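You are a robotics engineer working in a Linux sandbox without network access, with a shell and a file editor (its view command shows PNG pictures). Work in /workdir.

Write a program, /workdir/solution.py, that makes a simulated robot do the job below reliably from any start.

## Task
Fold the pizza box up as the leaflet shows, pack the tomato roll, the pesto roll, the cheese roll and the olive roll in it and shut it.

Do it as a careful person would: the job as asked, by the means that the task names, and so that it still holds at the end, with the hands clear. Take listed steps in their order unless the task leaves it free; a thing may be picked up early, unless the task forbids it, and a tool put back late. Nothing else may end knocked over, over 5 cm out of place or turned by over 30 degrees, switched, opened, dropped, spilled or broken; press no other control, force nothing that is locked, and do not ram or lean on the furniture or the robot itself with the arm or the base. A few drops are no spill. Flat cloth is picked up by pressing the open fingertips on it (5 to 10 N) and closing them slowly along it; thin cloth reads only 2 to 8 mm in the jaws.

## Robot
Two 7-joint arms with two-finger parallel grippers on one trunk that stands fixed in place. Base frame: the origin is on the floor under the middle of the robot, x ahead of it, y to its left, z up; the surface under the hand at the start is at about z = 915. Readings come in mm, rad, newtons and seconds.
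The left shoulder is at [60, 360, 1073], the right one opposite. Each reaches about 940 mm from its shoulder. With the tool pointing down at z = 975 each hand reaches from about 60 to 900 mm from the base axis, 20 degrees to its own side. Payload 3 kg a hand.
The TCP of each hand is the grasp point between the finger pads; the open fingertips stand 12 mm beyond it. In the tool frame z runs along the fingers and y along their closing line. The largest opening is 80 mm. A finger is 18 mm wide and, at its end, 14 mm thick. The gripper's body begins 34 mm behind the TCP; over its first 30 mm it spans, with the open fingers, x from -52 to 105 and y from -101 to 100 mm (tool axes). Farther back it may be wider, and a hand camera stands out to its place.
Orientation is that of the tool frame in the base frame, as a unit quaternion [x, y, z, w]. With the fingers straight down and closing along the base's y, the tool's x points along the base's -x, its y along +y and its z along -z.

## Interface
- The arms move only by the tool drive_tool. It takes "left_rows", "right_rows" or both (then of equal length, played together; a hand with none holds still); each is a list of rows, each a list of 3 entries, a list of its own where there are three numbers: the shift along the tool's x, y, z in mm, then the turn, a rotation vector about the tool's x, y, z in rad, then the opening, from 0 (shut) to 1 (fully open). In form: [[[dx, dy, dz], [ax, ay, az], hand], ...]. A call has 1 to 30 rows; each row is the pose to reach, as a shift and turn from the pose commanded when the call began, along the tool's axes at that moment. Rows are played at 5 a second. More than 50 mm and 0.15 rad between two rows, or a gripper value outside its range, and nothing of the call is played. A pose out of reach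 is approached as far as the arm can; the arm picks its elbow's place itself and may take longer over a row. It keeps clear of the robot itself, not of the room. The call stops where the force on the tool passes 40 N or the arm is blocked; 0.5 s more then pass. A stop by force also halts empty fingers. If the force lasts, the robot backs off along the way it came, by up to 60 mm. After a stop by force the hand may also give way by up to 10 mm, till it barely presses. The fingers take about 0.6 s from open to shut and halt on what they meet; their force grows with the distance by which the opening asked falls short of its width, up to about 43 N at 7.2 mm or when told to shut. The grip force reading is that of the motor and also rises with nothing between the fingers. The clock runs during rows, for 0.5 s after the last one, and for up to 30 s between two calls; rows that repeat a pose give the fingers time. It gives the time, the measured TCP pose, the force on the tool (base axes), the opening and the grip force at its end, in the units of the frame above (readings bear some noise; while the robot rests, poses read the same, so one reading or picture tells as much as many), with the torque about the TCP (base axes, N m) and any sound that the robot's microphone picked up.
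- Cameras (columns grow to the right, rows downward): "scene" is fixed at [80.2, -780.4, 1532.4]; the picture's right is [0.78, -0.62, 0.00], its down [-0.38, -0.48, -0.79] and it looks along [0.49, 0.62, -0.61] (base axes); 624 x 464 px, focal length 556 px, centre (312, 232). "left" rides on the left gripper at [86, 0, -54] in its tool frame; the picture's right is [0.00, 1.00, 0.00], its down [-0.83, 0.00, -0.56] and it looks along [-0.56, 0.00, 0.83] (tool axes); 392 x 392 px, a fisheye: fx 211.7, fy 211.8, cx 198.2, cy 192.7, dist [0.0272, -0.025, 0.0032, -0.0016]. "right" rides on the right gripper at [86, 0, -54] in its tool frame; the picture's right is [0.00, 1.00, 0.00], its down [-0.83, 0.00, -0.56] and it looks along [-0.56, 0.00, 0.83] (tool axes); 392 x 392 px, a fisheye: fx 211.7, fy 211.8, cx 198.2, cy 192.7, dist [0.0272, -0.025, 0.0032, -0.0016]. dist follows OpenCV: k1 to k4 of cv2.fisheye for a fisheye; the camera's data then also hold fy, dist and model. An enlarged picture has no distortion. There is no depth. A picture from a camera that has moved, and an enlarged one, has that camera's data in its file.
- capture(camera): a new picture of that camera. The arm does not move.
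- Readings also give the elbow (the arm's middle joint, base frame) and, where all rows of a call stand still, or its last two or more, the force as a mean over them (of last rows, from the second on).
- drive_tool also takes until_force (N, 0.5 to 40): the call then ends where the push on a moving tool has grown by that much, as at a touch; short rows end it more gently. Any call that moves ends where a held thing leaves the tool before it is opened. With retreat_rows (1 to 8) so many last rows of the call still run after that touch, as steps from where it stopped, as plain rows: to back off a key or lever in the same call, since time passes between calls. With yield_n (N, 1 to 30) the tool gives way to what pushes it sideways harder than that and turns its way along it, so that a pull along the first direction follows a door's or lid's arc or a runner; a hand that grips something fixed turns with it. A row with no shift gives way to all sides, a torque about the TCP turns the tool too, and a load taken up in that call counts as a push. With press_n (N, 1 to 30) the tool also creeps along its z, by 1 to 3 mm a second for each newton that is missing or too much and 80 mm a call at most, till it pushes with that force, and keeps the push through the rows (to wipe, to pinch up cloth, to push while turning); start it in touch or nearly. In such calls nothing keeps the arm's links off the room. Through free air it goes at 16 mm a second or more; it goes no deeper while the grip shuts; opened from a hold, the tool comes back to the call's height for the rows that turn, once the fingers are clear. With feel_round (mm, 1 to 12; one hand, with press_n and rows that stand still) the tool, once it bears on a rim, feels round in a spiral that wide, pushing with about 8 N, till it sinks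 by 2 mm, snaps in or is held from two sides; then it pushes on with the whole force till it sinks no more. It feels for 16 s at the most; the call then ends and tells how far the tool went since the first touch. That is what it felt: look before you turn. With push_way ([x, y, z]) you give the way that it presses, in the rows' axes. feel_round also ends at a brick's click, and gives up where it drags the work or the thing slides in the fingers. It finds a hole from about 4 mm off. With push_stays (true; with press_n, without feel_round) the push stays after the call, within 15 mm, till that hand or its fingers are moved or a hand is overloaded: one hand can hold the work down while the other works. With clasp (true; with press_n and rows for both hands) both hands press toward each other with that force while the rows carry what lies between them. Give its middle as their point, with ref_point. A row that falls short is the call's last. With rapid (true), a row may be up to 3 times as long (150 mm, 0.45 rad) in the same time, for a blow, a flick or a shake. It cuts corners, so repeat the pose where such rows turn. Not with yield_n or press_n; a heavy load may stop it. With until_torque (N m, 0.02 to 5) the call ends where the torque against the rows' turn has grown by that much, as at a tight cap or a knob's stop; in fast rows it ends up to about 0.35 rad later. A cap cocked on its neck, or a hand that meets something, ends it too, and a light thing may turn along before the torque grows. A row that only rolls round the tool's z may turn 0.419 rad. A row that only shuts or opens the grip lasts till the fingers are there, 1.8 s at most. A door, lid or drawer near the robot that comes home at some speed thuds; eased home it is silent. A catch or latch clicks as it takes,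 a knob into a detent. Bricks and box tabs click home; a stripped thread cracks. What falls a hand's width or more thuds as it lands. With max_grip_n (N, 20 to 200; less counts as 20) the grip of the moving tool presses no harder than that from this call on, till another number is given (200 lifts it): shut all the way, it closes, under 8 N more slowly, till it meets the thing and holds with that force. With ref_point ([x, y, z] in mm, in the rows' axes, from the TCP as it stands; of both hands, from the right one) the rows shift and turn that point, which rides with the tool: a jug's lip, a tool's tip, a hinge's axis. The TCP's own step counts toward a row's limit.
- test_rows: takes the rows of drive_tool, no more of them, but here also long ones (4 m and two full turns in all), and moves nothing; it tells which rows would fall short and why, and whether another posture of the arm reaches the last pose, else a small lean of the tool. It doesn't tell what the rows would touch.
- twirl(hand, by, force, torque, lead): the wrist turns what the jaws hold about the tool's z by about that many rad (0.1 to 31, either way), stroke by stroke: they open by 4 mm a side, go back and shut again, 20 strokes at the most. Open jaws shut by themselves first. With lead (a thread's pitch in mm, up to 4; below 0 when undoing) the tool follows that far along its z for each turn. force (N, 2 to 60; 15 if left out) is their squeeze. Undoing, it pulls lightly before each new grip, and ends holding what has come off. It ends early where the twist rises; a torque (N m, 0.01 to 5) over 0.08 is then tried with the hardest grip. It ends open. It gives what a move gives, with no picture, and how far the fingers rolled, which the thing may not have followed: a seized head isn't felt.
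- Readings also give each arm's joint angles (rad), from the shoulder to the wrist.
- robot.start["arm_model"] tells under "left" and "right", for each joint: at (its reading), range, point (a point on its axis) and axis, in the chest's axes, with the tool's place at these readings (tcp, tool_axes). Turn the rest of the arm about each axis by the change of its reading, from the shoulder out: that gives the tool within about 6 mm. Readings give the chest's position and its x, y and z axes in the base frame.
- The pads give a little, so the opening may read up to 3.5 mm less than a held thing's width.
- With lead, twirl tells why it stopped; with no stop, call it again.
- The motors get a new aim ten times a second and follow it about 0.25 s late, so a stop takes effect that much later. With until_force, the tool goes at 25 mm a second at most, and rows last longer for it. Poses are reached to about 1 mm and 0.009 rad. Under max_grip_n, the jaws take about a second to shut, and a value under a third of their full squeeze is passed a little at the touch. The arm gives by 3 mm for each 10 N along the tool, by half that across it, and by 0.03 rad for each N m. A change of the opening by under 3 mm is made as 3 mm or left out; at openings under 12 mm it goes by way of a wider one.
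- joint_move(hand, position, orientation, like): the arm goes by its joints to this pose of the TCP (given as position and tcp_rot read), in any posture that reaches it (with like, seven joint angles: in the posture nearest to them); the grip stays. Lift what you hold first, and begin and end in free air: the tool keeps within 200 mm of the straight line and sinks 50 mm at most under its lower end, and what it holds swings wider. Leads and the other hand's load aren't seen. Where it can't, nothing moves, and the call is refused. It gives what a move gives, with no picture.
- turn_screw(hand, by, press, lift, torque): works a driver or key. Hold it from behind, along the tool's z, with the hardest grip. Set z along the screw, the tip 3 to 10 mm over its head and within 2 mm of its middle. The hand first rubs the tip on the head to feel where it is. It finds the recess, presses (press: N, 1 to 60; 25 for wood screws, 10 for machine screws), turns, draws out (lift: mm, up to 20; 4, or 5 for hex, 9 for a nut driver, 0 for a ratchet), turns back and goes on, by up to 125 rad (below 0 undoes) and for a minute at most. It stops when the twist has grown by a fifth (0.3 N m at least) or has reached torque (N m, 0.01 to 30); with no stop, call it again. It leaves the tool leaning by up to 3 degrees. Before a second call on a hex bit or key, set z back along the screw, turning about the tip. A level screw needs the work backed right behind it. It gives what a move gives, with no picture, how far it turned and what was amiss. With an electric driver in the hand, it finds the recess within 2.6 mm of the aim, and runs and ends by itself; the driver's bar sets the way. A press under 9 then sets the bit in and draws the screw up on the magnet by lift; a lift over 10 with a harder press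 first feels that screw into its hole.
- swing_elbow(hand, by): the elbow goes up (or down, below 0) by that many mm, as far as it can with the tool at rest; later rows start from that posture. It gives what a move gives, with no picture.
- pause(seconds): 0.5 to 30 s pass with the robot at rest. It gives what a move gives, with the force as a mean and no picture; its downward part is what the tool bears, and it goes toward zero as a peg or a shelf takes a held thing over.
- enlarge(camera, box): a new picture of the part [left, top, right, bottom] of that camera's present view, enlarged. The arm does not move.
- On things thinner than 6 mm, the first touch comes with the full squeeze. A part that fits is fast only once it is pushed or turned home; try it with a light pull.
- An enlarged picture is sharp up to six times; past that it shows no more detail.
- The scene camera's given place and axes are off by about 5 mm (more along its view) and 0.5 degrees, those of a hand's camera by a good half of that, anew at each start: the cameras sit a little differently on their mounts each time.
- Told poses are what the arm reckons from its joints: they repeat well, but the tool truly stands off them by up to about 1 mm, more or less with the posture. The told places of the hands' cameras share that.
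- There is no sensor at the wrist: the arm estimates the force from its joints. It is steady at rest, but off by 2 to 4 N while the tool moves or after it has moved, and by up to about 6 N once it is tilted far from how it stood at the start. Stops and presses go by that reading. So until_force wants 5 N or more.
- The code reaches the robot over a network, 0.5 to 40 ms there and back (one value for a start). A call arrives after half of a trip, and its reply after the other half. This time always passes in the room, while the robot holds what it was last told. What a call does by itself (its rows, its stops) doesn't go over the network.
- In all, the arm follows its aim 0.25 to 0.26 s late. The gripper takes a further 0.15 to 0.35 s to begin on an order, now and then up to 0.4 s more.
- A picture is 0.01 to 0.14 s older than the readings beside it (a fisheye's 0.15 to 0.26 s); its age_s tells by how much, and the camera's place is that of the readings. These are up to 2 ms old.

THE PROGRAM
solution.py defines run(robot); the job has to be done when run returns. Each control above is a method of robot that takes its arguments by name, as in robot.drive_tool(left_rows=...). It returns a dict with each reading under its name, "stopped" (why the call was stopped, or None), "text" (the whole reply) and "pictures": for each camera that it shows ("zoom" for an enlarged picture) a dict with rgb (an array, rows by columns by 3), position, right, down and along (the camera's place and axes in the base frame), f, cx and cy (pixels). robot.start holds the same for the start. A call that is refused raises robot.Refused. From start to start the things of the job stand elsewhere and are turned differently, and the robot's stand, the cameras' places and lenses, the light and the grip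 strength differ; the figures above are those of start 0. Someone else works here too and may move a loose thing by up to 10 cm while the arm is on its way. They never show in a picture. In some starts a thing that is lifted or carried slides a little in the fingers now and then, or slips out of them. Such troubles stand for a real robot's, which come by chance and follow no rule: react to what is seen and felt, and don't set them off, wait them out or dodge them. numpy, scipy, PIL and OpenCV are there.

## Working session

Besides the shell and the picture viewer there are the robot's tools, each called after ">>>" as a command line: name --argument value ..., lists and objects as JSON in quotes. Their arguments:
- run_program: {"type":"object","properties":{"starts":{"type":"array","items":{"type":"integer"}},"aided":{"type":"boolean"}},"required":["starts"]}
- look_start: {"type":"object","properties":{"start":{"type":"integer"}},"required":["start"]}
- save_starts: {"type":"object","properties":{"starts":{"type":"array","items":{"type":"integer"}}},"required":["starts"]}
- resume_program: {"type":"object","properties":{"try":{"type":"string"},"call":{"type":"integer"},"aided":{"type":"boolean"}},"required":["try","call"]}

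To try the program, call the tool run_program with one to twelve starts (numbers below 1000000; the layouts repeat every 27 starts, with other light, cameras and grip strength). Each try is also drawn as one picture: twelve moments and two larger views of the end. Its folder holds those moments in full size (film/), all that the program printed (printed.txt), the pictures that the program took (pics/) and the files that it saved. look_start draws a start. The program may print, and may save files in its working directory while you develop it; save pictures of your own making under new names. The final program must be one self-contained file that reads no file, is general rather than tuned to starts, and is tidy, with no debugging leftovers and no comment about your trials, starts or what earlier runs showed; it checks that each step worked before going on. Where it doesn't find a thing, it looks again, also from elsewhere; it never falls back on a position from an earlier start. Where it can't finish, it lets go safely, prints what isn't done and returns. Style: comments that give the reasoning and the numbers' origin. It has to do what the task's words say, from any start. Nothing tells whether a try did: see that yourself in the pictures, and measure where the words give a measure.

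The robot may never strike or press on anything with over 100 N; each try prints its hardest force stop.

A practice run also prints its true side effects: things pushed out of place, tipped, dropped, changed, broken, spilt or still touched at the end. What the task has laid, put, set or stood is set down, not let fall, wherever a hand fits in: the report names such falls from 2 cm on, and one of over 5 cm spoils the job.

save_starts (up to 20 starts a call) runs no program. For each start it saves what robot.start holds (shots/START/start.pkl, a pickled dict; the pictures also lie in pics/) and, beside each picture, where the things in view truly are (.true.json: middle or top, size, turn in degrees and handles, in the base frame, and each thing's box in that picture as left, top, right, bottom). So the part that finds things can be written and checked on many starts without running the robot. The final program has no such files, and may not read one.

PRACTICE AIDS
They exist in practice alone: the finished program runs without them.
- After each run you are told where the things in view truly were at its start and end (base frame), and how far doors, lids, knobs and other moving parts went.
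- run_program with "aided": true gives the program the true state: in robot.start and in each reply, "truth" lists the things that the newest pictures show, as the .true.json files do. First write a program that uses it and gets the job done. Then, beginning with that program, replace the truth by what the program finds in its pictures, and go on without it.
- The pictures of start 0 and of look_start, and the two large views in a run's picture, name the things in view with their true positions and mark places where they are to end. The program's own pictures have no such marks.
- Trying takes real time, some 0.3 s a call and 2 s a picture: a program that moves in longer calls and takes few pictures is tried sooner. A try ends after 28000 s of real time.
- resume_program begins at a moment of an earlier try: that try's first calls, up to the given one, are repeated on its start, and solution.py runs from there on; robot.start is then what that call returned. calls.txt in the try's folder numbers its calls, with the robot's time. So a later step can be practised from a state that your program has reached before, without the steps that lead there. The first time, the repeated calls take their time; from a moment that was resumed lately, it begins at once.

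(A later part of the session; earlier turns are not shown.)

```bash
cd /workdir; wc -l src/*.py; ls
```

```text
  152 src/a_model.py
  211 src/b_vision.py
   63 src/c_things.py
  145 src/d_arms.py
  199 src/e_poses.py
  794 src/f_job.py
 1564 total
bak
dev
geo.py
pics
runs
shots
solution.py
src
start0
```

```bash
cd /workdir; cat src/a_model.py src/b_vision.py
```

```text
"""Fold a pizza box up from its flat blank, pack four rolls in it and shut it.

Folded card springs back to a little over half of the angle it was bent to, so every
panel is bent well past its final angle.  One hand holds the box while the other folds.

All poses are written in the box's frame, in mm and degrees: the origin is on the counter
under the middle of the base, u points to the side nearer the robot, v points to the lid
(the robot's right) and z points up.  The hand cameras tell where that frame is.
"""
from contextlib import suppress
from functools import partial
from typing import NamedTuple

import cv2
import numpy as np
from scipy.optimize import least_squares, linear_sum_assignment
from scipy.spatial.transform import Rotation


class Trouble(Exception):
    """A step has not worked; the text tells what was seen or felt."""


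# ------------------------------------------------------------------------------ geometry

TABLE = 915.0    # height of the counter, from the task
X, Y, Z = np.eye(3)


def turn(axis, degrees):
    return Rotation.from_rotvec(np.radians(degrees) * np.asarray(axis, float)).as_matrix()


def ray(degrees):
    """Unit vector of a plane, at an angle to its first axis."""
    return np.array([np.cos(np.radians(degrees)), np.sin(np.radians(degrees))])


def unit(vectors):
    return vectors / np.maximum(np.linalg.norm(vectors, axis=-1, keepdims=True), 1e-9)


def wrap(degrees):
    return (degrees + 180) % 360 - 180


def span(first, last, step):
    """Even steps of at most `step` from first to last, both included."""
    return np.linspace(first, last, int(np.ceil(abs(last - first) / step - 1e-9)) + 1)


class Frame(NamedTuple):
    """A place and a heading on the counter, in the robot's base frame."""
    x: float
    y: float
    yaw: float

    @property
    def axes(self):
        return turn(Z, self.yaw)

    def to_room(self, points):
        return np.asarray(points, float) @ self.axes.T + [self.x, self.y, TABLE]

    def from_room(self, points):
        return (np.asarray(points, float) - [self.x, self.y, TABLE]) @ self.axes

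    def moved(self, u, v, yaw=0.0):
        return Frame(*self.to_room([u, v, 0])[:2], self.yaw + yaw)


# ------------------------------------------------------------------------------- the box
# Sizes are those of the die-cut blank, measured in rectified pictures to about 0.5 mm.

MID = 1.5        # half the card's thickness: the creases hinge at this height
SIDE = 86.5      # u of the side creases
END = 91.5       # v of the back crease, -v of the front crease
EAR = 88.0       # v of the ears' creases
WALL = 48.0      # from crease to crease up the front and back walls
WALL_TOP = 7.0   # the strip between the front wall and the inner wall
INNER = 47.5     # the inner wall, with its tabs
LID = 173.0      # from the lid's crease to the flap's
WING = 81.5      # u of the wings' creases
FLAP = 39.0      # depth of the flap and the wings
LID_ROOT = END + WALL
LID_END = LID_ROOT + LID
NEAR, FAR, BACK, FRONT = 1, -1, 1, -1    # signs of u and v


def cut_panels():
    """name: (parent, way out from the crease, the crease's distance that way, outline)."""
    def strip(*half):
        return [*half, *[(-u, v) for u, v in half[::-1]]]

    top, inner, foot = -LID_ROOT - np.cumsum([0, WALL_TOP, INNER])
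    panels = {
        "base": (None, X, 0, strip((SIDE, -END), (SIDE, END))),
        "front": ("base", -Y, END, strip((87, -END), (87, top))),
        "top": ("front", -Y, -top, strip((84, top), (84, inner))),
        "inner": ("top", -Y, -inner, strip((82.5, inner), (80, foot + 2.5), (64, foot + 2.5),
                                           (61, foot), (32, foot), (29, foot + 2.5))),
        "back": ("base", Y, END, strip((86, END), (86, LID_ROOT))),
        "lid": ("back", Y, LID_ROOT, strip((WING, LID_ROOT), (WING, LID_END))),
        "flap": ("lid", Y, LID_END, strip((77, LID_END), (65, LID_END + FLAP))),
    }
    wing = [(145, 0), (147, 9), (153, 17), (162, 24), (175, 32), (190, 39), (290, 39), (305, 0)]
    for s in NEAR, FAR:
        side = [(SIDE, -EAR), (134, -EAR), (134, EAR), (SIDE, EAR)]
        panels["side", s] = ("base", s * X, SIDE, [(s * u, v) for u, v in side])
        panels["wing", s] = ("lid", s * X, WING, [(s * (WING + h), v) for v, h in wing])
        for t, end in (BACK, 142), (FRONT, 146):
            ear = [(89, EAR), (89, end), (122.5, end), (132.5, end - 20), (132.5, EAR)]
            panels["ear", s, t] = (("side", s), t * Y, EAR, [(s * u, t * v) for u, v in ear])
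    return panels


PANELS = cut_panels()


def rim_of(outline, pitch=6.0):
    """Points round an outline in the card's middle plane, with the outline's direction."""
    corners = np.c_[outline, np.full(len(outline), MID)]
    points, along = [], []
    for a, b in zip(corners, np.roll(corners, -1, 0)):
        count = max(1, round(np.linalg.norm(b - a) / pitch))
        points += [a + (b - a) * (i + 0.5) / count for i in range(count)]
        along += [unit(b - a)] * count
    return np.array(points), np.array(along)


RIMS = {name: rim_of(panel[3]) for name, panel in PANELS.items()}


def folded(angles):
    """Turn and shift that take each panel from the flat blank to these crease angles."""
    places = {None: (np.eye(3), np.zeros(3))}
    for name, (parent, out, distance, _) in PANELS.items():
        axes, shift = places[parent]
        fold, hinge = turn(np.cross(out, Z), angles.get(name, 0)), out * distance + MID * Z
        places[name] = (axes @ fold, shift + axes @ (hinge - fold @ hinge))
    del places[None]
    return places


def rim_points(angles):
    """All rim points of the folded box, the rims' directions and the panels' normals."""
    parts = [(RIMS[name][0] @ axes.T + shift, RIMS[name][1] @ axes.T,
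              np.tile(axes[:, 2], (len(RIMS[name][0]), 1)))
             for name, (axes, shift) in folded(angles).items()]
    return [np.vstack(column) for column in zip(*parts)]


# -------------------------------------------------------------------------------- vision
# Hue is (log G/R, log B/G), counted from that of the gripper's white body, which is in every
# hand picture.  It hardly changes with the light: card reads (-0.3, -0.52) and the wooden counter
# (-0.5, -1.05).  Only in deep shade, where card is lit by other card, its hue is deeper.

CARD_HUE, SHADE_HUE, HUE_SPREAD = (-0.30, -0.52), (-0.10, -0.18), (0.14, 0.16)
MOUNT_ERROR = np.array([3, 3, 5, 0.3, 0.3, 0.3])    # mm and degrees, from the task


class Camera(NamedTuple):
    white: np.ndarray    # the colour that it gives the gripper's body in the start's free light
    mount: np.ndarray    # shift and turn by which it sits off its told place, in its own axes

    @classmethod
    def of(cls, picture):
        return cls(np.median(picture["rgb"][365:385, 170:230].reshape(-1, 3), axis=0), np.zeros(6))


class View:
    """A picture of a hand camera."""

    def __init__(self, picture, camera):
        self.lens, (self.white, self.mount) = picture, camera
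        self.rgb = picture["rgb"].astype(np.float32)
        self.told_axes = np.column_stack([picture[k] for k in ("right", "down", "along")])

    def place(self, mount=None):
        mount = self.mount if mount is None else mount
        return (self.lens["position"] + self.told_axes @ mount[:3],
                self.told_axes @ turn(mount[3:], 1))

    def project(self, points, mount=None):
        position, axes = self.place(mount)
        seen = (points - position) @ axes
        off_axis = np.minimum(np.arctan2(np.hypot(seen[..., 0], seen[..., 1]), seen[..., 2]), 1.6)
        radius = off_axis * np.polyval([*self.lens["dist"][::-1], 1], off_axis ** 2)
        return (unit(seen[..., :2]) * radius[..., None] * [self.lens["f"], self.lens["fy"]]
                + [self.lens["cx"], self.lens["cy"]])

    def shows(self, pixels):
        """Whether pixels are inside the lens's circle and above the fingers."""
        x, y = pixels[..., 0], pixels[..., 1]
        inside = np.hypot(x - self.lens["cx"], y - self.lens["cy"]) < 212
        return inside & (x > 6) & (x < 385) & (y > 6) & (y < 243)

    def colour(self, pixels):
        grid = pixels.reshape(len(pixels), -1, 2).astype(np.float32)
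        return cv2.remap(self.rgb, grid, None, cv2.INTER_LINEAR).reshape(*pixels.shape[:-1], 3)

    def hue(self, rgb):
        return np.diff(np.log(rgb + 2) - np.log(self.white + 2), axis=-1)

    def cardness(self, rgb):
        shade = np.interp(rgb[..., :1] / self.white[0], [0.2, 0.35], [1, 0])
        off = (self.hue(rgb) - CARD_HUE - shade * SHADE_HUE) / HUE_SPREAD
        return np.exp(-0.5 * (off ** 2).sum(-1))

    def from_above(self, frame, us, vs, z):
        """The level plane at height z, resampled on a grid: colours, and where it is seen."""
        grid = np.stack([*np.meshgrid(us, vs, indexing="ij"), np.full((len(us), len(vs)), z)], -1)
        pixels = self.project(frame.to_room(grid))
        return self.colour(pixels), self.shows(pixels)


def shadow_of(pixels, shape):
    """Mask of what the box covers, from its rim points' pixels."""
    mask = np.zeros(shape, np.uint8)
    ends = np.cumsum([len(rim[0]) for rim in RIMS.values()])[:-1]
    for outline in np.split(np.round(pixels * 8).astype(np.int32), ends):
        cv2.fillPoly(mask, [outline], 1, shift=3)
    return mask


class Contour:
    """The box's outer contour as a view should show it, matched to the edges it does show."""

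    def __init__(self, view, frame, angles, search):
        points, along, normal = rim_points(angles)
        pixels = view.project(frame.to_room(points))
        tangent = unit(view.project(frame.to_room(points + along)) - pixels)
        out = tangent[:, ::-1] * [1, -1]
        mask = shadow_of(pixels, view.rgb.shape[:2])

        def covered(where):
            x, y = np.clip(np.round(where).astype(int), 0, len(mask) - 1).T
            return mask[y, x].astype(int)

        outward = covered(pixels - 3 * out) - covered(pixels + 3 * out)
        self.index = np.flatnonzero((outward != 0) & view.shows(pixels))
        self.view, self.out = view, (out * outward[:, None])[self.index]
        # Of the card's two faces, the one that stands farther out makes the contour.
        bulge = (view.project(frame.to_room(points + normal)) - pixels)[self.index]
        self.face = MID * np.sign((bulge * self.out).sum(1))[:, None]
        self.edge = self.pixels(frame, points, normal)
        self.clear = np.zeros(len(self.index), bool)
        if len(self.index):
            self.match(tangent[self.index], search)

    def pixels(self, frame, points, normal, mount=None):
        on_face = points[self.index] + self.face * normal[self.index]
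        return self.view.project(frame.to_room(on_face), mount)

    def match(self, tangent, search):
        """Across the contour, take the steepest change that has card inside and none outside."""
        steps = np.arange(-search - 3, search + 3.1, 0.5)
        lines = self.edge[:, None] + steps[:, None] * self.out[:, None]
        rgb = np.mean([self.view.colour(lines + k * tangent[:, None]) for k in span(-2, 2, 1)], 0)
        card = self.view.cardness((rgb[:, :-2] + rgb[:, 1:-1] + rgb[:, 2:]) / 3)
        contrast = np.clip(card[:, :-10] - card[:, 10:], 0, 1)
        slope = np.linalg.norm(np.sqrt(rgb[:, 7:-5]) - np.sqrt(rgb[:, 5:-7]), axis=-1)
        score = contrast * slope
        best = np.clip(score.argmax(1), 1, score.shape[1] - 2)
        rows = np.arange(len(best))[:, None]
        near = best[:, None] + [-1, 0, 1]
        weight = score[rows, near] ** 2 + 1e-9
        self.edge = self.edge + self.out * ((steps[6:-6][near] * weight).sum(1)
                                            / weight.sum(1))[:, None]
        self.clear = contrast[rows[:, 0], best] > 0.3

    def misses(self, frame, points, normal, mount=None):
        """Pixels by which the model stands off the clear edges."""
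        off = self.pixels(frame, points, normal, mount) - self.edge
        return (off * self.out).sum(1)[self.clear]


class Fit(NamedTuple):
    frame: Frame
    angles: dict
    mount: np.ndarray
    share: float    # how much of the expected contour was found in its place
    doubt: float    # mm by which the base's corners might be off, for a pixel of noise


def fit_box(views, frame, angles, free=(), calibrate=False):
    """Fit the box's place to its contour in some views of one camera; with it the angles of
    the `free` creases, and the camera's mount if the views allow to `calibrate`."""
    def unpack(p):
        bent = {**angles, **dict(zip(free, p[3:]))}
        return Frame(*p[:3]), bent, p[-6:] if calibrate else views[0].mount

    def misses(p, contours):
        place, bent, mount = unpack(p)
        points, _, normal = rim_points(bent)
        return np.concatenate([c.misses(place, points, normal, mount) for c in contours])

    def cost(p, contours):
        return np.r_[misses(p, contours), (p - start) / leeway]

    # The leeway only keeps what the views don't show from drifting.
    start = np.r_[frame, [angles.get(name, 0) for name in free], np.zeros(6 * calibrate)]
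    leeway = np.r_[20, 20, 10, np.full(len(free), 20), MOUNT_ERROR[:6 * calibrate]]
    p = start
    for search in 12, 6, 3, 3:
        place, bent, mount = unpack(p)
        contours = [Contour(View(v.lens, (v.white, mount)), place, bent, search) for v in views]
        result = least_squares(cost, p, args=(contours,), loss="cauchy", f_scale=search / 4,
                               x_scale=leeway, max_nfev=8)
        p = result.x
    found = np.sum(np.abs(misses(p, contours)) < 1.5)
    spread = np.diag(np.linalg.inv(result.jac.T @ result.jac + np.diag(leeway ** -2.0)))
    doubt = np.sqrt(spread[:3] @ [1, 1, np.radians(END) ** 2])
    return Fit(*unpack(p), found / max(1, sum(len(c.index) for c in contours)), doubt)


def search_box(view, frame, angles, reach, yaws):
    """Coarse place of the box within `reach` of a guess: where its shape, laid on the counter
    as this view would see it, has card just inside its border and none just outside."""
    cell, half = 4.0, 400
    grid = np.arange(-half - reach, half + reach + 1, cell)
    rgb, seen = view.from_above(frame, grid, grid, 2 * MID)
    card = cv2.medianBlur(view.cardness(rgb).astype(np.float32), 3)
    evidence = ((card - 0.4) * seen).astype(np.float32)
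    eye = frame.from_room(view.place()[0])
    best = (-np.inf, frame)
    for yaw in yaws:
        points = rim_points(angles)[0] @ turn(Z, yaw).T
        flat = eye + (points - eye) * ((eye[2] - 2 * MID) / np.maximum(eye[2] - points[:, 2:], 20))
        size = int(2 * half / cell) + 1
        mask = shadow_of((flat[:, 1::-1] + half) / cell, (size, size)).astype(np.float32)
        score = cv2.matchTemplate(evidence, mask - cv2.blur(mask, (11, 11)), cv2.TM_CCORR)
        _, peak, _, (column, row) = cv2.minMaxLoc(score)
        if peak > best[0]:
            best = (peak, frame.moved(row * cell - reach, column * cell - reach, yaw))
    return best[1]


def gauge_crease(view, frame, angles, name):
    """The angle of one crease at which the box's shape covers the most card and the least else.
    Of angles that do about equally well, as when the panel stands in front of other card, it is
    the one nearest to that expected."""
    pixels = np.stack(np.meshgrid(*map(np.arange, view.rgb.shape[1::-1])), -1)
    card = view.cardness(cv2.blur(view.rgb, (3, 3)))
    evidence = np.minimum(card / 0.35 - 1, 1) * view.shows(pixels)
    candidates = span(0, 117, 3)
    shapes = [view.project(frame.to_room(rim_points({**angles, name: a})[0])) for a in candidates]
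    scores = np.array([(evidence * shadow_of(shape, evidence.shape)).sum() for shape in shapes])
    return min(candidates[scores > scores.max() - 40], key=lambda a: abs(a - angles[name]))


def gauge_ear(view, frame, angles, name):
    """The angle of an ear that stands over other card, by the flutes in its cut upper edge."""
    grey = np.sqrt(view.rgb[..., 1])
    roughness = np.hypot(cv2.Sobel(grey, -1, 1, 0), cv2.Sobel(grey, -1, 0, 1))

    def along_edge(angle):
        axes, shift = folded({**angles, name: angle})[name]
        rim = RIMS[name][0] @ axes.T + shift
        pixels = view.project(frame.to_room(rim[rim[:, 2] > 30]))
        return cv2.remap(roughness, pixels[None].astype(np.float32), None, cv2.INTER_LINEAR).mean()

    return max(span(56, 104, 4), key=along_edge)
```

```bash
cd /workdir; cat src/c_things.py src/d_arms.py src/e_poses.py
```

```text
def find_counter(view, around):
    """The counter's front edge near a place, as a frame on it whose u points out over the
    drop; None unless it shows along 25 cm.  Wood has little blue; floor and doors are grey."""
    cell, best = 2.0, (125, None)
    us, vs = np.arange(-150, 420, cell), np.arange(-450, 450, cell)
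    for yaw in span(172, 188, 0.5):
        line = Frame(around.x, around.y, yaw)
        rgb, seen = view.from_above(line, us, vs, 0.0)
        grey = np.clip((view.hue(rgb)[..., 1] + 0.8) / 0.5, 0, 1)
        rise = ((grey[4:] - grey[:-4]) * (seen[4:] & seen[:-4])).sum(1)
        rise = np.convolve(rise, [0.25, 0.5, 0.25], "same")
        if rise.max() > best[0]:
            best = (rise.max(), line.moved(us[rise.argmax() + 2], 0))
    return best[1]


def free_run(view, counter, start, way):
    """How far along the counter's edge, from v = start, the 23 cm behind that edge are bare
    wood: the v of the first thing in the way, or of the end of what the view shows."""
    vs = start + way * np.arange(0, 260, 4.0)
    rgb, seen = view.from_above(counter, np.arange(-230, -14, 4.0), vs, 0.0)
    foreign = (view.hue(cv2.blur(rgb, (3, 3)))[..., 1] > -0.42) & seen
    blocked = cv2.erode(foreign.astype(np.uint8), np.ones((3, 3))).any(0) | (seen.mean(0) < 0.5)
    return vs[blocked.argmax() if blocked.any() else -1] - 4 * way


# Hue of each roll's top, filling and dough together, in the order that the task lists them.
FILLINGS = {"tomato": (-0.52, -0.80), "pesto": (-0.30, -0.87),
            "cheese": (-0.36, -1.13), "olive": (-0.38, -0.78)}
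ROLL = 26.0    # a roll's radius; it is 20 mm high


class Roll(NamedTuple):
    spot: np.ndarray
    hue: np.ndarray


def find_rolls(view, frame, around, reach):
    """The rolls within `reach` of a spot (u, v), the plainest first.  A roll is a disc whose
    dough is both brighter and more orange than the tin, wood or card all round it."""
    grid = np.arange(-reach - 34, reach + 35.0)
    rgb, seen = view.from_above(frame.moved(*around), grid, grid, 21.0)    # its shoulder's height
    dough = 2 * np.log(rgb[..., 0] + 8) - np.log(rgb[..., 2] + 8)
    x, y = np.mgrid[-34:35, -34:35]
    radius, sector = np.hypot(x, y), np.floor(np.arctan2(y, x) / (np.pi / 4)) % 8

    def mean(image, region):
        return cv2.filter2D(np.float32(image), -1, np.float32(region / region.sum()))

    inside, outside = (radius > 17) & (radius < 25), (radius > 27) & (radius < 33)
    steps = np.sort([mean(dough, inside & (sector == k)) - mean(dough, outside & (sector == k))
                     for k in range(8)], axis=0)
    hue = view.hue(mean(rgb, radius < 18))
    odd = np.min([np.linalg.norm(hue - known, axis=-1) for known in FILLINGS.values()], axis=0)
    contrast = steps.mean(0) * (steps[1] > 0.15) * (odd < 0.17) * (mean(seen, radius < 27) > 0.97)
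    rolls = []
    while contrast.max() > 0.7:
        i, j = np.unravel_index(contrast.argmax(), contrast.shape)
        rolls.append(Roll(np.add(around, [grid[i], grid[j]]), hue[i, j]))
        contrast[np.hypot(*np.meshgrid(grid - grid[i], grid - grid[j], indexing="ij")) < 44] = 0
    return rolls


# ---------------------------------------------------------------------------------- arms

BEYOND = 12.0    # the fingertips end this far beyond the TCP
FINGER = 15.0    # a fingertip's thickness, pad and backing
HALF = 9.0       # half a fingertip's width
OPEN = 80.0
SHOULDERS = {"left": np.array([60, 360, 1073]), "right": np.array([60, -360, 1073])}
CAMERA = np.array([86, 0, -54 - BEYOND])    # from the fingertips, in the tool's axes
# The wrist's centre lies 207 mm behind the TCP and 88 mm off the tool's axis (arm model).  The
# elbow is straight when it is 717 mm from the shoulder and folded shut at 200 mm.
STRETCH = (228, 700)
# The robot's words for two stops: at a touch, and where jaws that held something close further.
TOUCHED, GAVE_WAY = "as much as was asked", "held thing left the tool"


class Pose(NamedTuple):
    """A hand's pose: the point between its fingertips' ends, its axes and its opening in mm."""
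    tip: np.ndarray
    axes: np.ndarray
    gap: float

    def shifted(self, u=0.0, v=0.0, z=0.0):
        return self._replace(tip=np.add(self.tip, [u, v, z]))

    def opened(self, gap):
        return self._replace(gap=gap)

    def turned(self, axis, degrees, about):
        rotation = turn(axis, degrees)
        return Pose(about + rotation @ np.subtract(self.tip, about), rotation @ self.axes, self.gap)


def down(heading=0.0):
    """Fingers straight down.  At heading 0 they close along v, with the camera on the u side."""
    return turn(Z, heading) @ np.diag([1.0, -1.0, -1.0])


def stretch(hand, frame, pose):
    """Distance from the shoulder to the wrist's centre."""
    along = frame.axes @ pose.axes[:, 2]
    to_shoulder = SHOULDERS[hand] - frame.to_room(pose.tip) + (207 + BEYOND) * along
    axial = to_shoulder @ along
    return np.hypot(axial, np.linalg.norm(to_shoulder - axial * along) - 88)


def strain(hand, frame, poses):
    """By how many mm the worst of these poses is too far from the shoulder, or too near."""
    reaches = [stretch(hand, frame, pose) for pose in poses]
    return max([0] + [max(STRETCH[0] - reach, reach - STRETCH[1]) for reach in reaches])


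class Arms:
    """Plays lists of poses, given in some frame, as the relative rows that drive_tool takes."""

    def __init__(self, robot):
        self.robot, self.reading = robot, robot.start
        self.aim = {hand: self.measured(hand, min(OPEN, self.width(hand))) for hand in SHOULDERS}
        self.clicks = 0    # how many the microphone has picked up

    def width(self, hand):
        return self.reading[hand + "_gripper_width"]

    def squeeze(self, hand):
        return self.reading[hand + "_grip_force"]

    def measured(self, hand, gap):
        axes = Rotation.from_quat(self.reading[hand + "_tcp_rot"]).as_matrix()
        return Pose(self.reading[hand + "_position"] + BEYOND * axes[:, 2], axes, gap)

    def settle(self, hand):
        """A press shifts the robot's own aim; with the hand at rest in free air that shows."""
        tip = self.measured(hand, 0).tip
        if np.linalg.norm(tip - self.aim[hand].tip) > 2:    # poses are reached to about 1 mm
            self.aim[hand] = self.aim[hand]._replace(tip=tip)

    def pose(self, hand, frame):
        tip, axes, gap = self.aim[hand]
        return Pose(frame.from_room(tip), frame.axes.T @ axes, gap)

    def path(self, hand, frame, poses, step, swing):
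        """Poses in the room, at most `step` mm and `swing` rad apart."""
        path = [self.aim[hand]]
        for pose in poses:
            start, end = path[-1], Pose(frame.to_room(pose.tip), frame.axes @ pose.axes, pose.gap)
            rotation = Rotation.from_matrix(start.axes.T @ end.axes).as_rotvec()
            rows = max(np.linalg.norm(end.tip - start.tip) / step, np.linalg.norm(rotation) / swing)
            for part in span(0, 1, 1 / max(1, rows))[1:]:
                axes = start.axes @ Rotation.from_rotvec(part * rotation).as_matrix()
                path.append(Pose(start.tip + part * (end.tip - start.tip), axes, end.gap))
        return path[1:]

    def row(self, hand, pose):
        tip, axes, _ = self.aim[hand]
        shift = pose.tip - tip - BEYOND * (pose.axes[:, 2] - axes[:, 2])
        return [(axes.T @ shift).tolist(),
                Rotation.from_matrix(axes.T @ pose.axes).as_rotvec().tolist(),
                float(np.clip(pose.gap / OPEN, 0, 1))]

    def reach(self, frame, **poses):
        """Whether the hands could go through these lists of poses together."""
        rows = {hand + "_rows": [self.row(hand, p) for p in self.path(hand, frame, way, 4000, 4)]
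                for hand, way in poses.items()}
        return "every row is in reach" in self.robot.test_rows(**rows)["text"]

    def falls_short(self, hand):
        """A pose just out of reach will do: the card and the arm give by as much."""
        aim, pose = self.aim[hand], self.measured(hand, 0)
        skew = Rotation.from_matrix(aim.axes.T @ pose.axes).magnitude()
        return np.linalg.norm(aim.tip - pose.tip) > 6 or skew > 0.06

    def move(self, frame, step=40, swing=0.13, hold=0, may_stop=None, **orders):
        """Take the `left` and `right` hands through their poses, then rest for `hold` rows.
        Other orders go to drive_tool.  Returns whether it stopped for the reason `may_stop`;
        any other stop is trouble."""
        paths = {hand: self.path(hand, frame, orders.pop(hand), step, swing)
                 for hand in SHOULDERS if hand in orders}
        length = max(map(len, paths.values())) + hold
        for first in range(0, length, 30):
            rows = range(first, min(first + 30, length))
            parts = {hand: [path[min(i, len(path) - 1)] for i in rows]
                     for hand, path in paths.items()}
            self.reading = self.robot.drive_tool(
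                **{hand + "_rows": [self.row(hand, pose) for pose in part]
                   for hand, part in parts.items()}, **orders)
            self.aim.update({hand: part[-1] for hand, part in parts.items()})
            self.clicks += self.reading["text"].count("click")
            stop = self.reading["stopped"]
            for hand in parts:
                if not stop and f"{hand} hand out of reach" in self.reading["text"]:
                    stop = self.falls_short(hand) and f"the {hand} hand can't reach its pose"
                    self.aim[hand] = self.measured(hand, self.aim[hand].gap)
            if stop:
                self.aim = {hand: self.measured(hand, aim.gap) for hand, aim in self.aim.items()}
                if may_stop and may_stop in stop:
                    return True
                raise Trouble(stop)
        return False

    def go_home(self, hand):
        """Back to a little above the start's pose, in its posture, however the wrist is wound."""
        start = self.robot.start
        self.reading = self.robot.joint_move(
            hand=hand, position=np.add(start[hand + "_position"], [0, 0, 50]).tolist(),
            orientation=list(start[hand + "_tcp_rot"]), like=list(start[hand + "_joint angles"]))
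        self.aim[hand] = self.measured(hand, self.aim[hand].gap)
# ----------------------------------------------------------------------- poses at the box

NEAR_CREASE = np.array([SIDE, 0, MID])
FAR_CREASE = np.array([-SIDE, 0, MID])
FRONT_CREASE = np.array([0, -END, MID])
BACK_CREASE = np.array([0, END, MID])
BALANCE = 60.0    # v of the flat blank's centre of weight


def side_grip(hand, angle, v, slant, gap, depth=24):
    """The near side, which stands at `angle`, held by its faces `depth` mm from its crease.
    The slant, in the side's own plane, keeps the wrist away from the other hand."""
    u, z = NEAR_CREASE[::2] + depth * ray(angle)
    heading = -90 if hand == "left" else 90
    return Pose([u, v, z], turn(Y, 90 - angle) @ turn(X, slant) @ down(heading), gap)


def lifted(grip, angle, side_angle):
    """A grip on the flat near side, with the base raised about the far crease."""
    return grip.turned(-Y, side_angle - angle, NEAR_CREASE).turned(-Y, angle, FAR_CREASE)


def far_side_push(angle):
    """Shut fingers behind the far side: first under its edge, from upright on at its face."""
    out, z = NEAR_CREASE[::2] + (47.5 if angle < 90 else 36) * ray(angle) + MID * ray(angle - 90)
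    return Pose([-out - HALF, -15, z - 11 * (angle < 90)], down(180), 0)


def ear_axes(s, t, angle):
    """The outer face's normal and the direction of an ear on an upright side."""
    cos, sin = ray(angle)
    return np.array([s * cos, t * sin, 0]), np.array([-s * sin, t * cos, 0])


def far_ear_push(t, angle, side_angle, off=0):
    """One pad of the open hand on a far ear, low down: pushed high up, the ear would lever the
    side over and jam its own corner on the floor.  The hand turns with it up to 90 degrees."""
    height, heading = 8 + 7 * ray(min(angle, 90))[1], min(angle, 90)
    normal, along = ear_axes(FAR, t, angle)
    root = np.array([-SIDE - height / np.tan(np.radians(side_angle)), t * EAR, height])
    pad = root + 36 * along + (MID + HALF * ray(angle - heading)[1] + off) * normal
    closing = ear_axes(FAR, t, heading)[0]
    lean = turn(np.cross(Z, closing), 9 * (1 - heading / 90))
    return Pose(pad - OPEN / 2 * lean @ closing, lean @ down(90 - t * heading), OPEN)


def near_ear_push(t, angle, side_angle, off=0):
    """The same for a near ear, by the shut fingers' edge, which leaves the other hand room."""
    heading = min(angle, 100)
    normal, along = ear_axes(NEAR, t, angle)
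    root = np.array([SIDE + 30 / np.tan(np.radians(side_angle)), t * EAR,
                     12 + 7 * ray(min(angle, 90))[1]])
    tip = root + 38 * along + (MID + ray(angle - heading) @ [HALF, 18] + off) * normal
    return Pose(tip, down(t * heading) @ turn(Y, -9), 0)


def frontward(angle):
    """(v, z) direction of a panel that has been folded up from the front by `angle`."""
    return ray(angle) * [-1, 1]


def inner_wall_point(bend, distance):
    """(v, z) on the inner wall's outer face, with the front wall upright and the two creases
    above it bent by `bend` together."""
    return (FRONT_CREASE[1:] + WALL * frontward(90) + WALL_TOP * frontward(90 + bend / 2)
            + distance * frontward(90 + bend) + MID * frontward(bend))


FRONT_U = 30.0    # the left hand works the front wall this far off its middle, to spare reach


def front_finger(point, gap, behind):
    """The left hand upright, with the point `behind` the pad of its lid-side finger at (v, z)."""
    return Pose([FRONT_U, point[0] - gap / 2 - behind, point[1]], down(), gap)


def front_grip(gap, z=20):
    """Astride the finished front wall, which is 9 mm thick."""
    return Pose([FRONT_U, -88.5, z], down(), gap)


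WALL_PUSH = Pose([0, -86, 58], down(), 0)    # 5 mm over the front wall


def hook(out, crease, inner, outer):
    """The open hand astride a crease of the lid that lies `crease` mm along the way `out`.
    `inner` is where the back corner of one fingertip is, on the lid, and `outer` where the pad's
    corner of the other is, both as (out from the crease, z).  The pads stand proud of the
    fingers, so that the outer one's upper ledge can take an edge along."""
    inner, outer = np.array(inner, float), np.array(outer, float)
    across = unit(outer - inner)
    gap = np.linalg.norm(outer - inner) - FINGER
    distance, z = outer - across * gap / 2
    middle, heading = (240 * Y, -90) if out[0] else (0 * Y, 0)    # of a wing's straight part
    roll = turn(np.cross(out, Z), np.degrees(np.arctan2(across[1], across[0])))
    return Pose(middle + out * (crease + distance) + z * Z, roll @ down(heading), min(OPEN, gap))


def hook_on(name, inner, outer):
    return hook(*PANELS[name][1:3], inner, outer)


def hook_stroke(name, part):
    """The hook on its way from under a flat panel (part 0) to where that is at 156 degrees (6)."""
    outer = [(25, 4), (16.5, 10), (6.5, 16), (-3.5, 22), (-13.5, 24), (-21.5, 20), (-25.5, 16)]
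    return hook_on(name, (-67.5, 4), [np.interp(part, range(7), c) for c in zip(*outer)])


def hook_approach(name, angle):
    """The hook's way down, on which its inner finger takes the lid along from that angle."""
    end = hook_on(name, (-47, 39), (43, 8))
    radius = np.linalg.norm((end.tip - BACK_CREASE)[1:])
    way = [Pose(np.r_[end.tip[0], BACK_CREASE[1:] + radius * ray(a + 8)],
                turn(X, min(15, a / 2)) @ end.axes, OPEN) for a in span(angle, 15, 10)]
    return [way[0].shifted(z=45), *way, end]


def hook_reach(name, angle):
    way = hook_approach(name, angle)
    return [way[0], way[-1], hook_stroke(name, 0), hook_stroke(name, 5)]


def lid_end_hook(angle):
    """The outer pad's ledge under the flap's end, with the back wall and lid raised by `angle`."""
    across = ray(np.interp(angle, [0, 20, 45, 97], [-19, 0, 0, -42]))
    edge = (BACK_CREASE[1:] + np.interp(angle, [45, 97], [248, 240]) * ray(angle)
            + MID * ray(angle - 90))
    outer = edge - np.interp(angle, [55, 80], [18, 0]) * across[::-1] * [-1, 1]
    return hook(Y, 0, outer - (OPEN + FINGER) * across, outer)


def edges_on(point, lean):
    """Both open fingertips side by side, with their lid-side edges (for a lean to the front)
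    or their front edges (for a negative one) at (v, z)."""
    return Pose(np.r_[0, point] - np.sign(lean) * HALF * np.r_[0, ray(lean)],
                turn(X, lean) @ down(90), OPEN)


def behind_lid(angle):
    """Fingertips behind the lid's end, where it rises at `angle` in line with the back wall."""
    return edges_on(BACK_CREASE[1:] + (WALL + LID) * ray(angle) + MID * ray(angle - 90)
                    - 18 * ray(max(angle, 60)), -30)


def on_lid(wall_angle, slope, distance):
    """(v, z) on the lid's outer face; `slope` is 0 for a shut lid and 90 for an upright one."""
    return (BACK_CREASE[1:] + WALL * ray(wall_angle) + distance * frontward(slope)
            + MID * frontward(slope + 90))


def in_file(point, lean=30, behind=0):
    """The open fingers one behind the other, leaning back, with the point `behind` the front
    finger's pad at (v, z)."""
    return Pose(np.r_[0, point + (OPEN / 2 + behind) * ray(-lean)], turn(X, -lean) @ down(), OPEN)


def lid_pinch(slope):
    """The front finger on the lid, with the other's pad behind the back wall."""
    return in_file(np.array([END + MID, 32.4]) + OPEN * frontward(13 + slope), 13 + slope)


def front_stop():
    """The left fingertips against the front wall, so that the box can't slide off."""
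    return edges_on((-END - MID, 46), 60)


def ear_pinch(s, u, v, gap, z=12):
    """The fingers astride a back ear and its side, leaning away from the other wrist."""
    return Pose([s * u, v, z], down(90 - 17.5 * s) @ turn(Y, -10), gap)


# A roll on each of these leaves 14 mm to the next and 25 mm to the walls: room for fingers
# that stand on the box's diagonal.
PLACES = 33.0 * np.array([(FAR, BACK), (NEAR, BACK), (FAR, FRONT), (NEAR, FRONT)])
# Rolls are soft: 8.5 mm under their width gives 3 to 4 N, which holds them and is half of what
# dents them.  At ROLL_HEIGHT the fingertips are just above the tin's rim.
ROLL_OPEN, ROLL_HELD, ROLL_HEIGHT = 66, 2 * ROLL - 8.5, 11


def over_roll(spot, heading=0, lean=0):
    """The fingers astride a roll, leaning to the camera's side."""
    return Pose(np.r_[spot, ROLL_HEIGHT], down(heading) @ turn(Y, -lean), ROLL_OPEN)


def over_place(place):
    return over_roll(place, -45 * np.sign(place[0] * place[1])).shifted(z=-1)


def finger_room(spot, heading, others):
    """mm from the open fingers astride a roll to the nearest other roll or wall of the box."""
    points = np.array([spot + s * (ROLL_OPEN / 2 + depth) * ray(heading + 90) + side * ray(heading)
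                       for s in (1, -1) for depth in span(0, FINGER, 5) for side in (-HALF, HALF)])
    to_walls = np.abs(np.abs(points).max(1) - SIDE - 1.5) - 4.5
    return min([to_walls.min()] + [np.linalg.norm(points - o, axis=1).min() - ROLL for o in others])


def is_packed(spot):
    """Whether a roll lies within the walls and leaves the other three places free."""
    return np.all(np.abs(spot) >= ROLL) and np.all(np.abs(spot) < SIDE - ROLL + 8)
```

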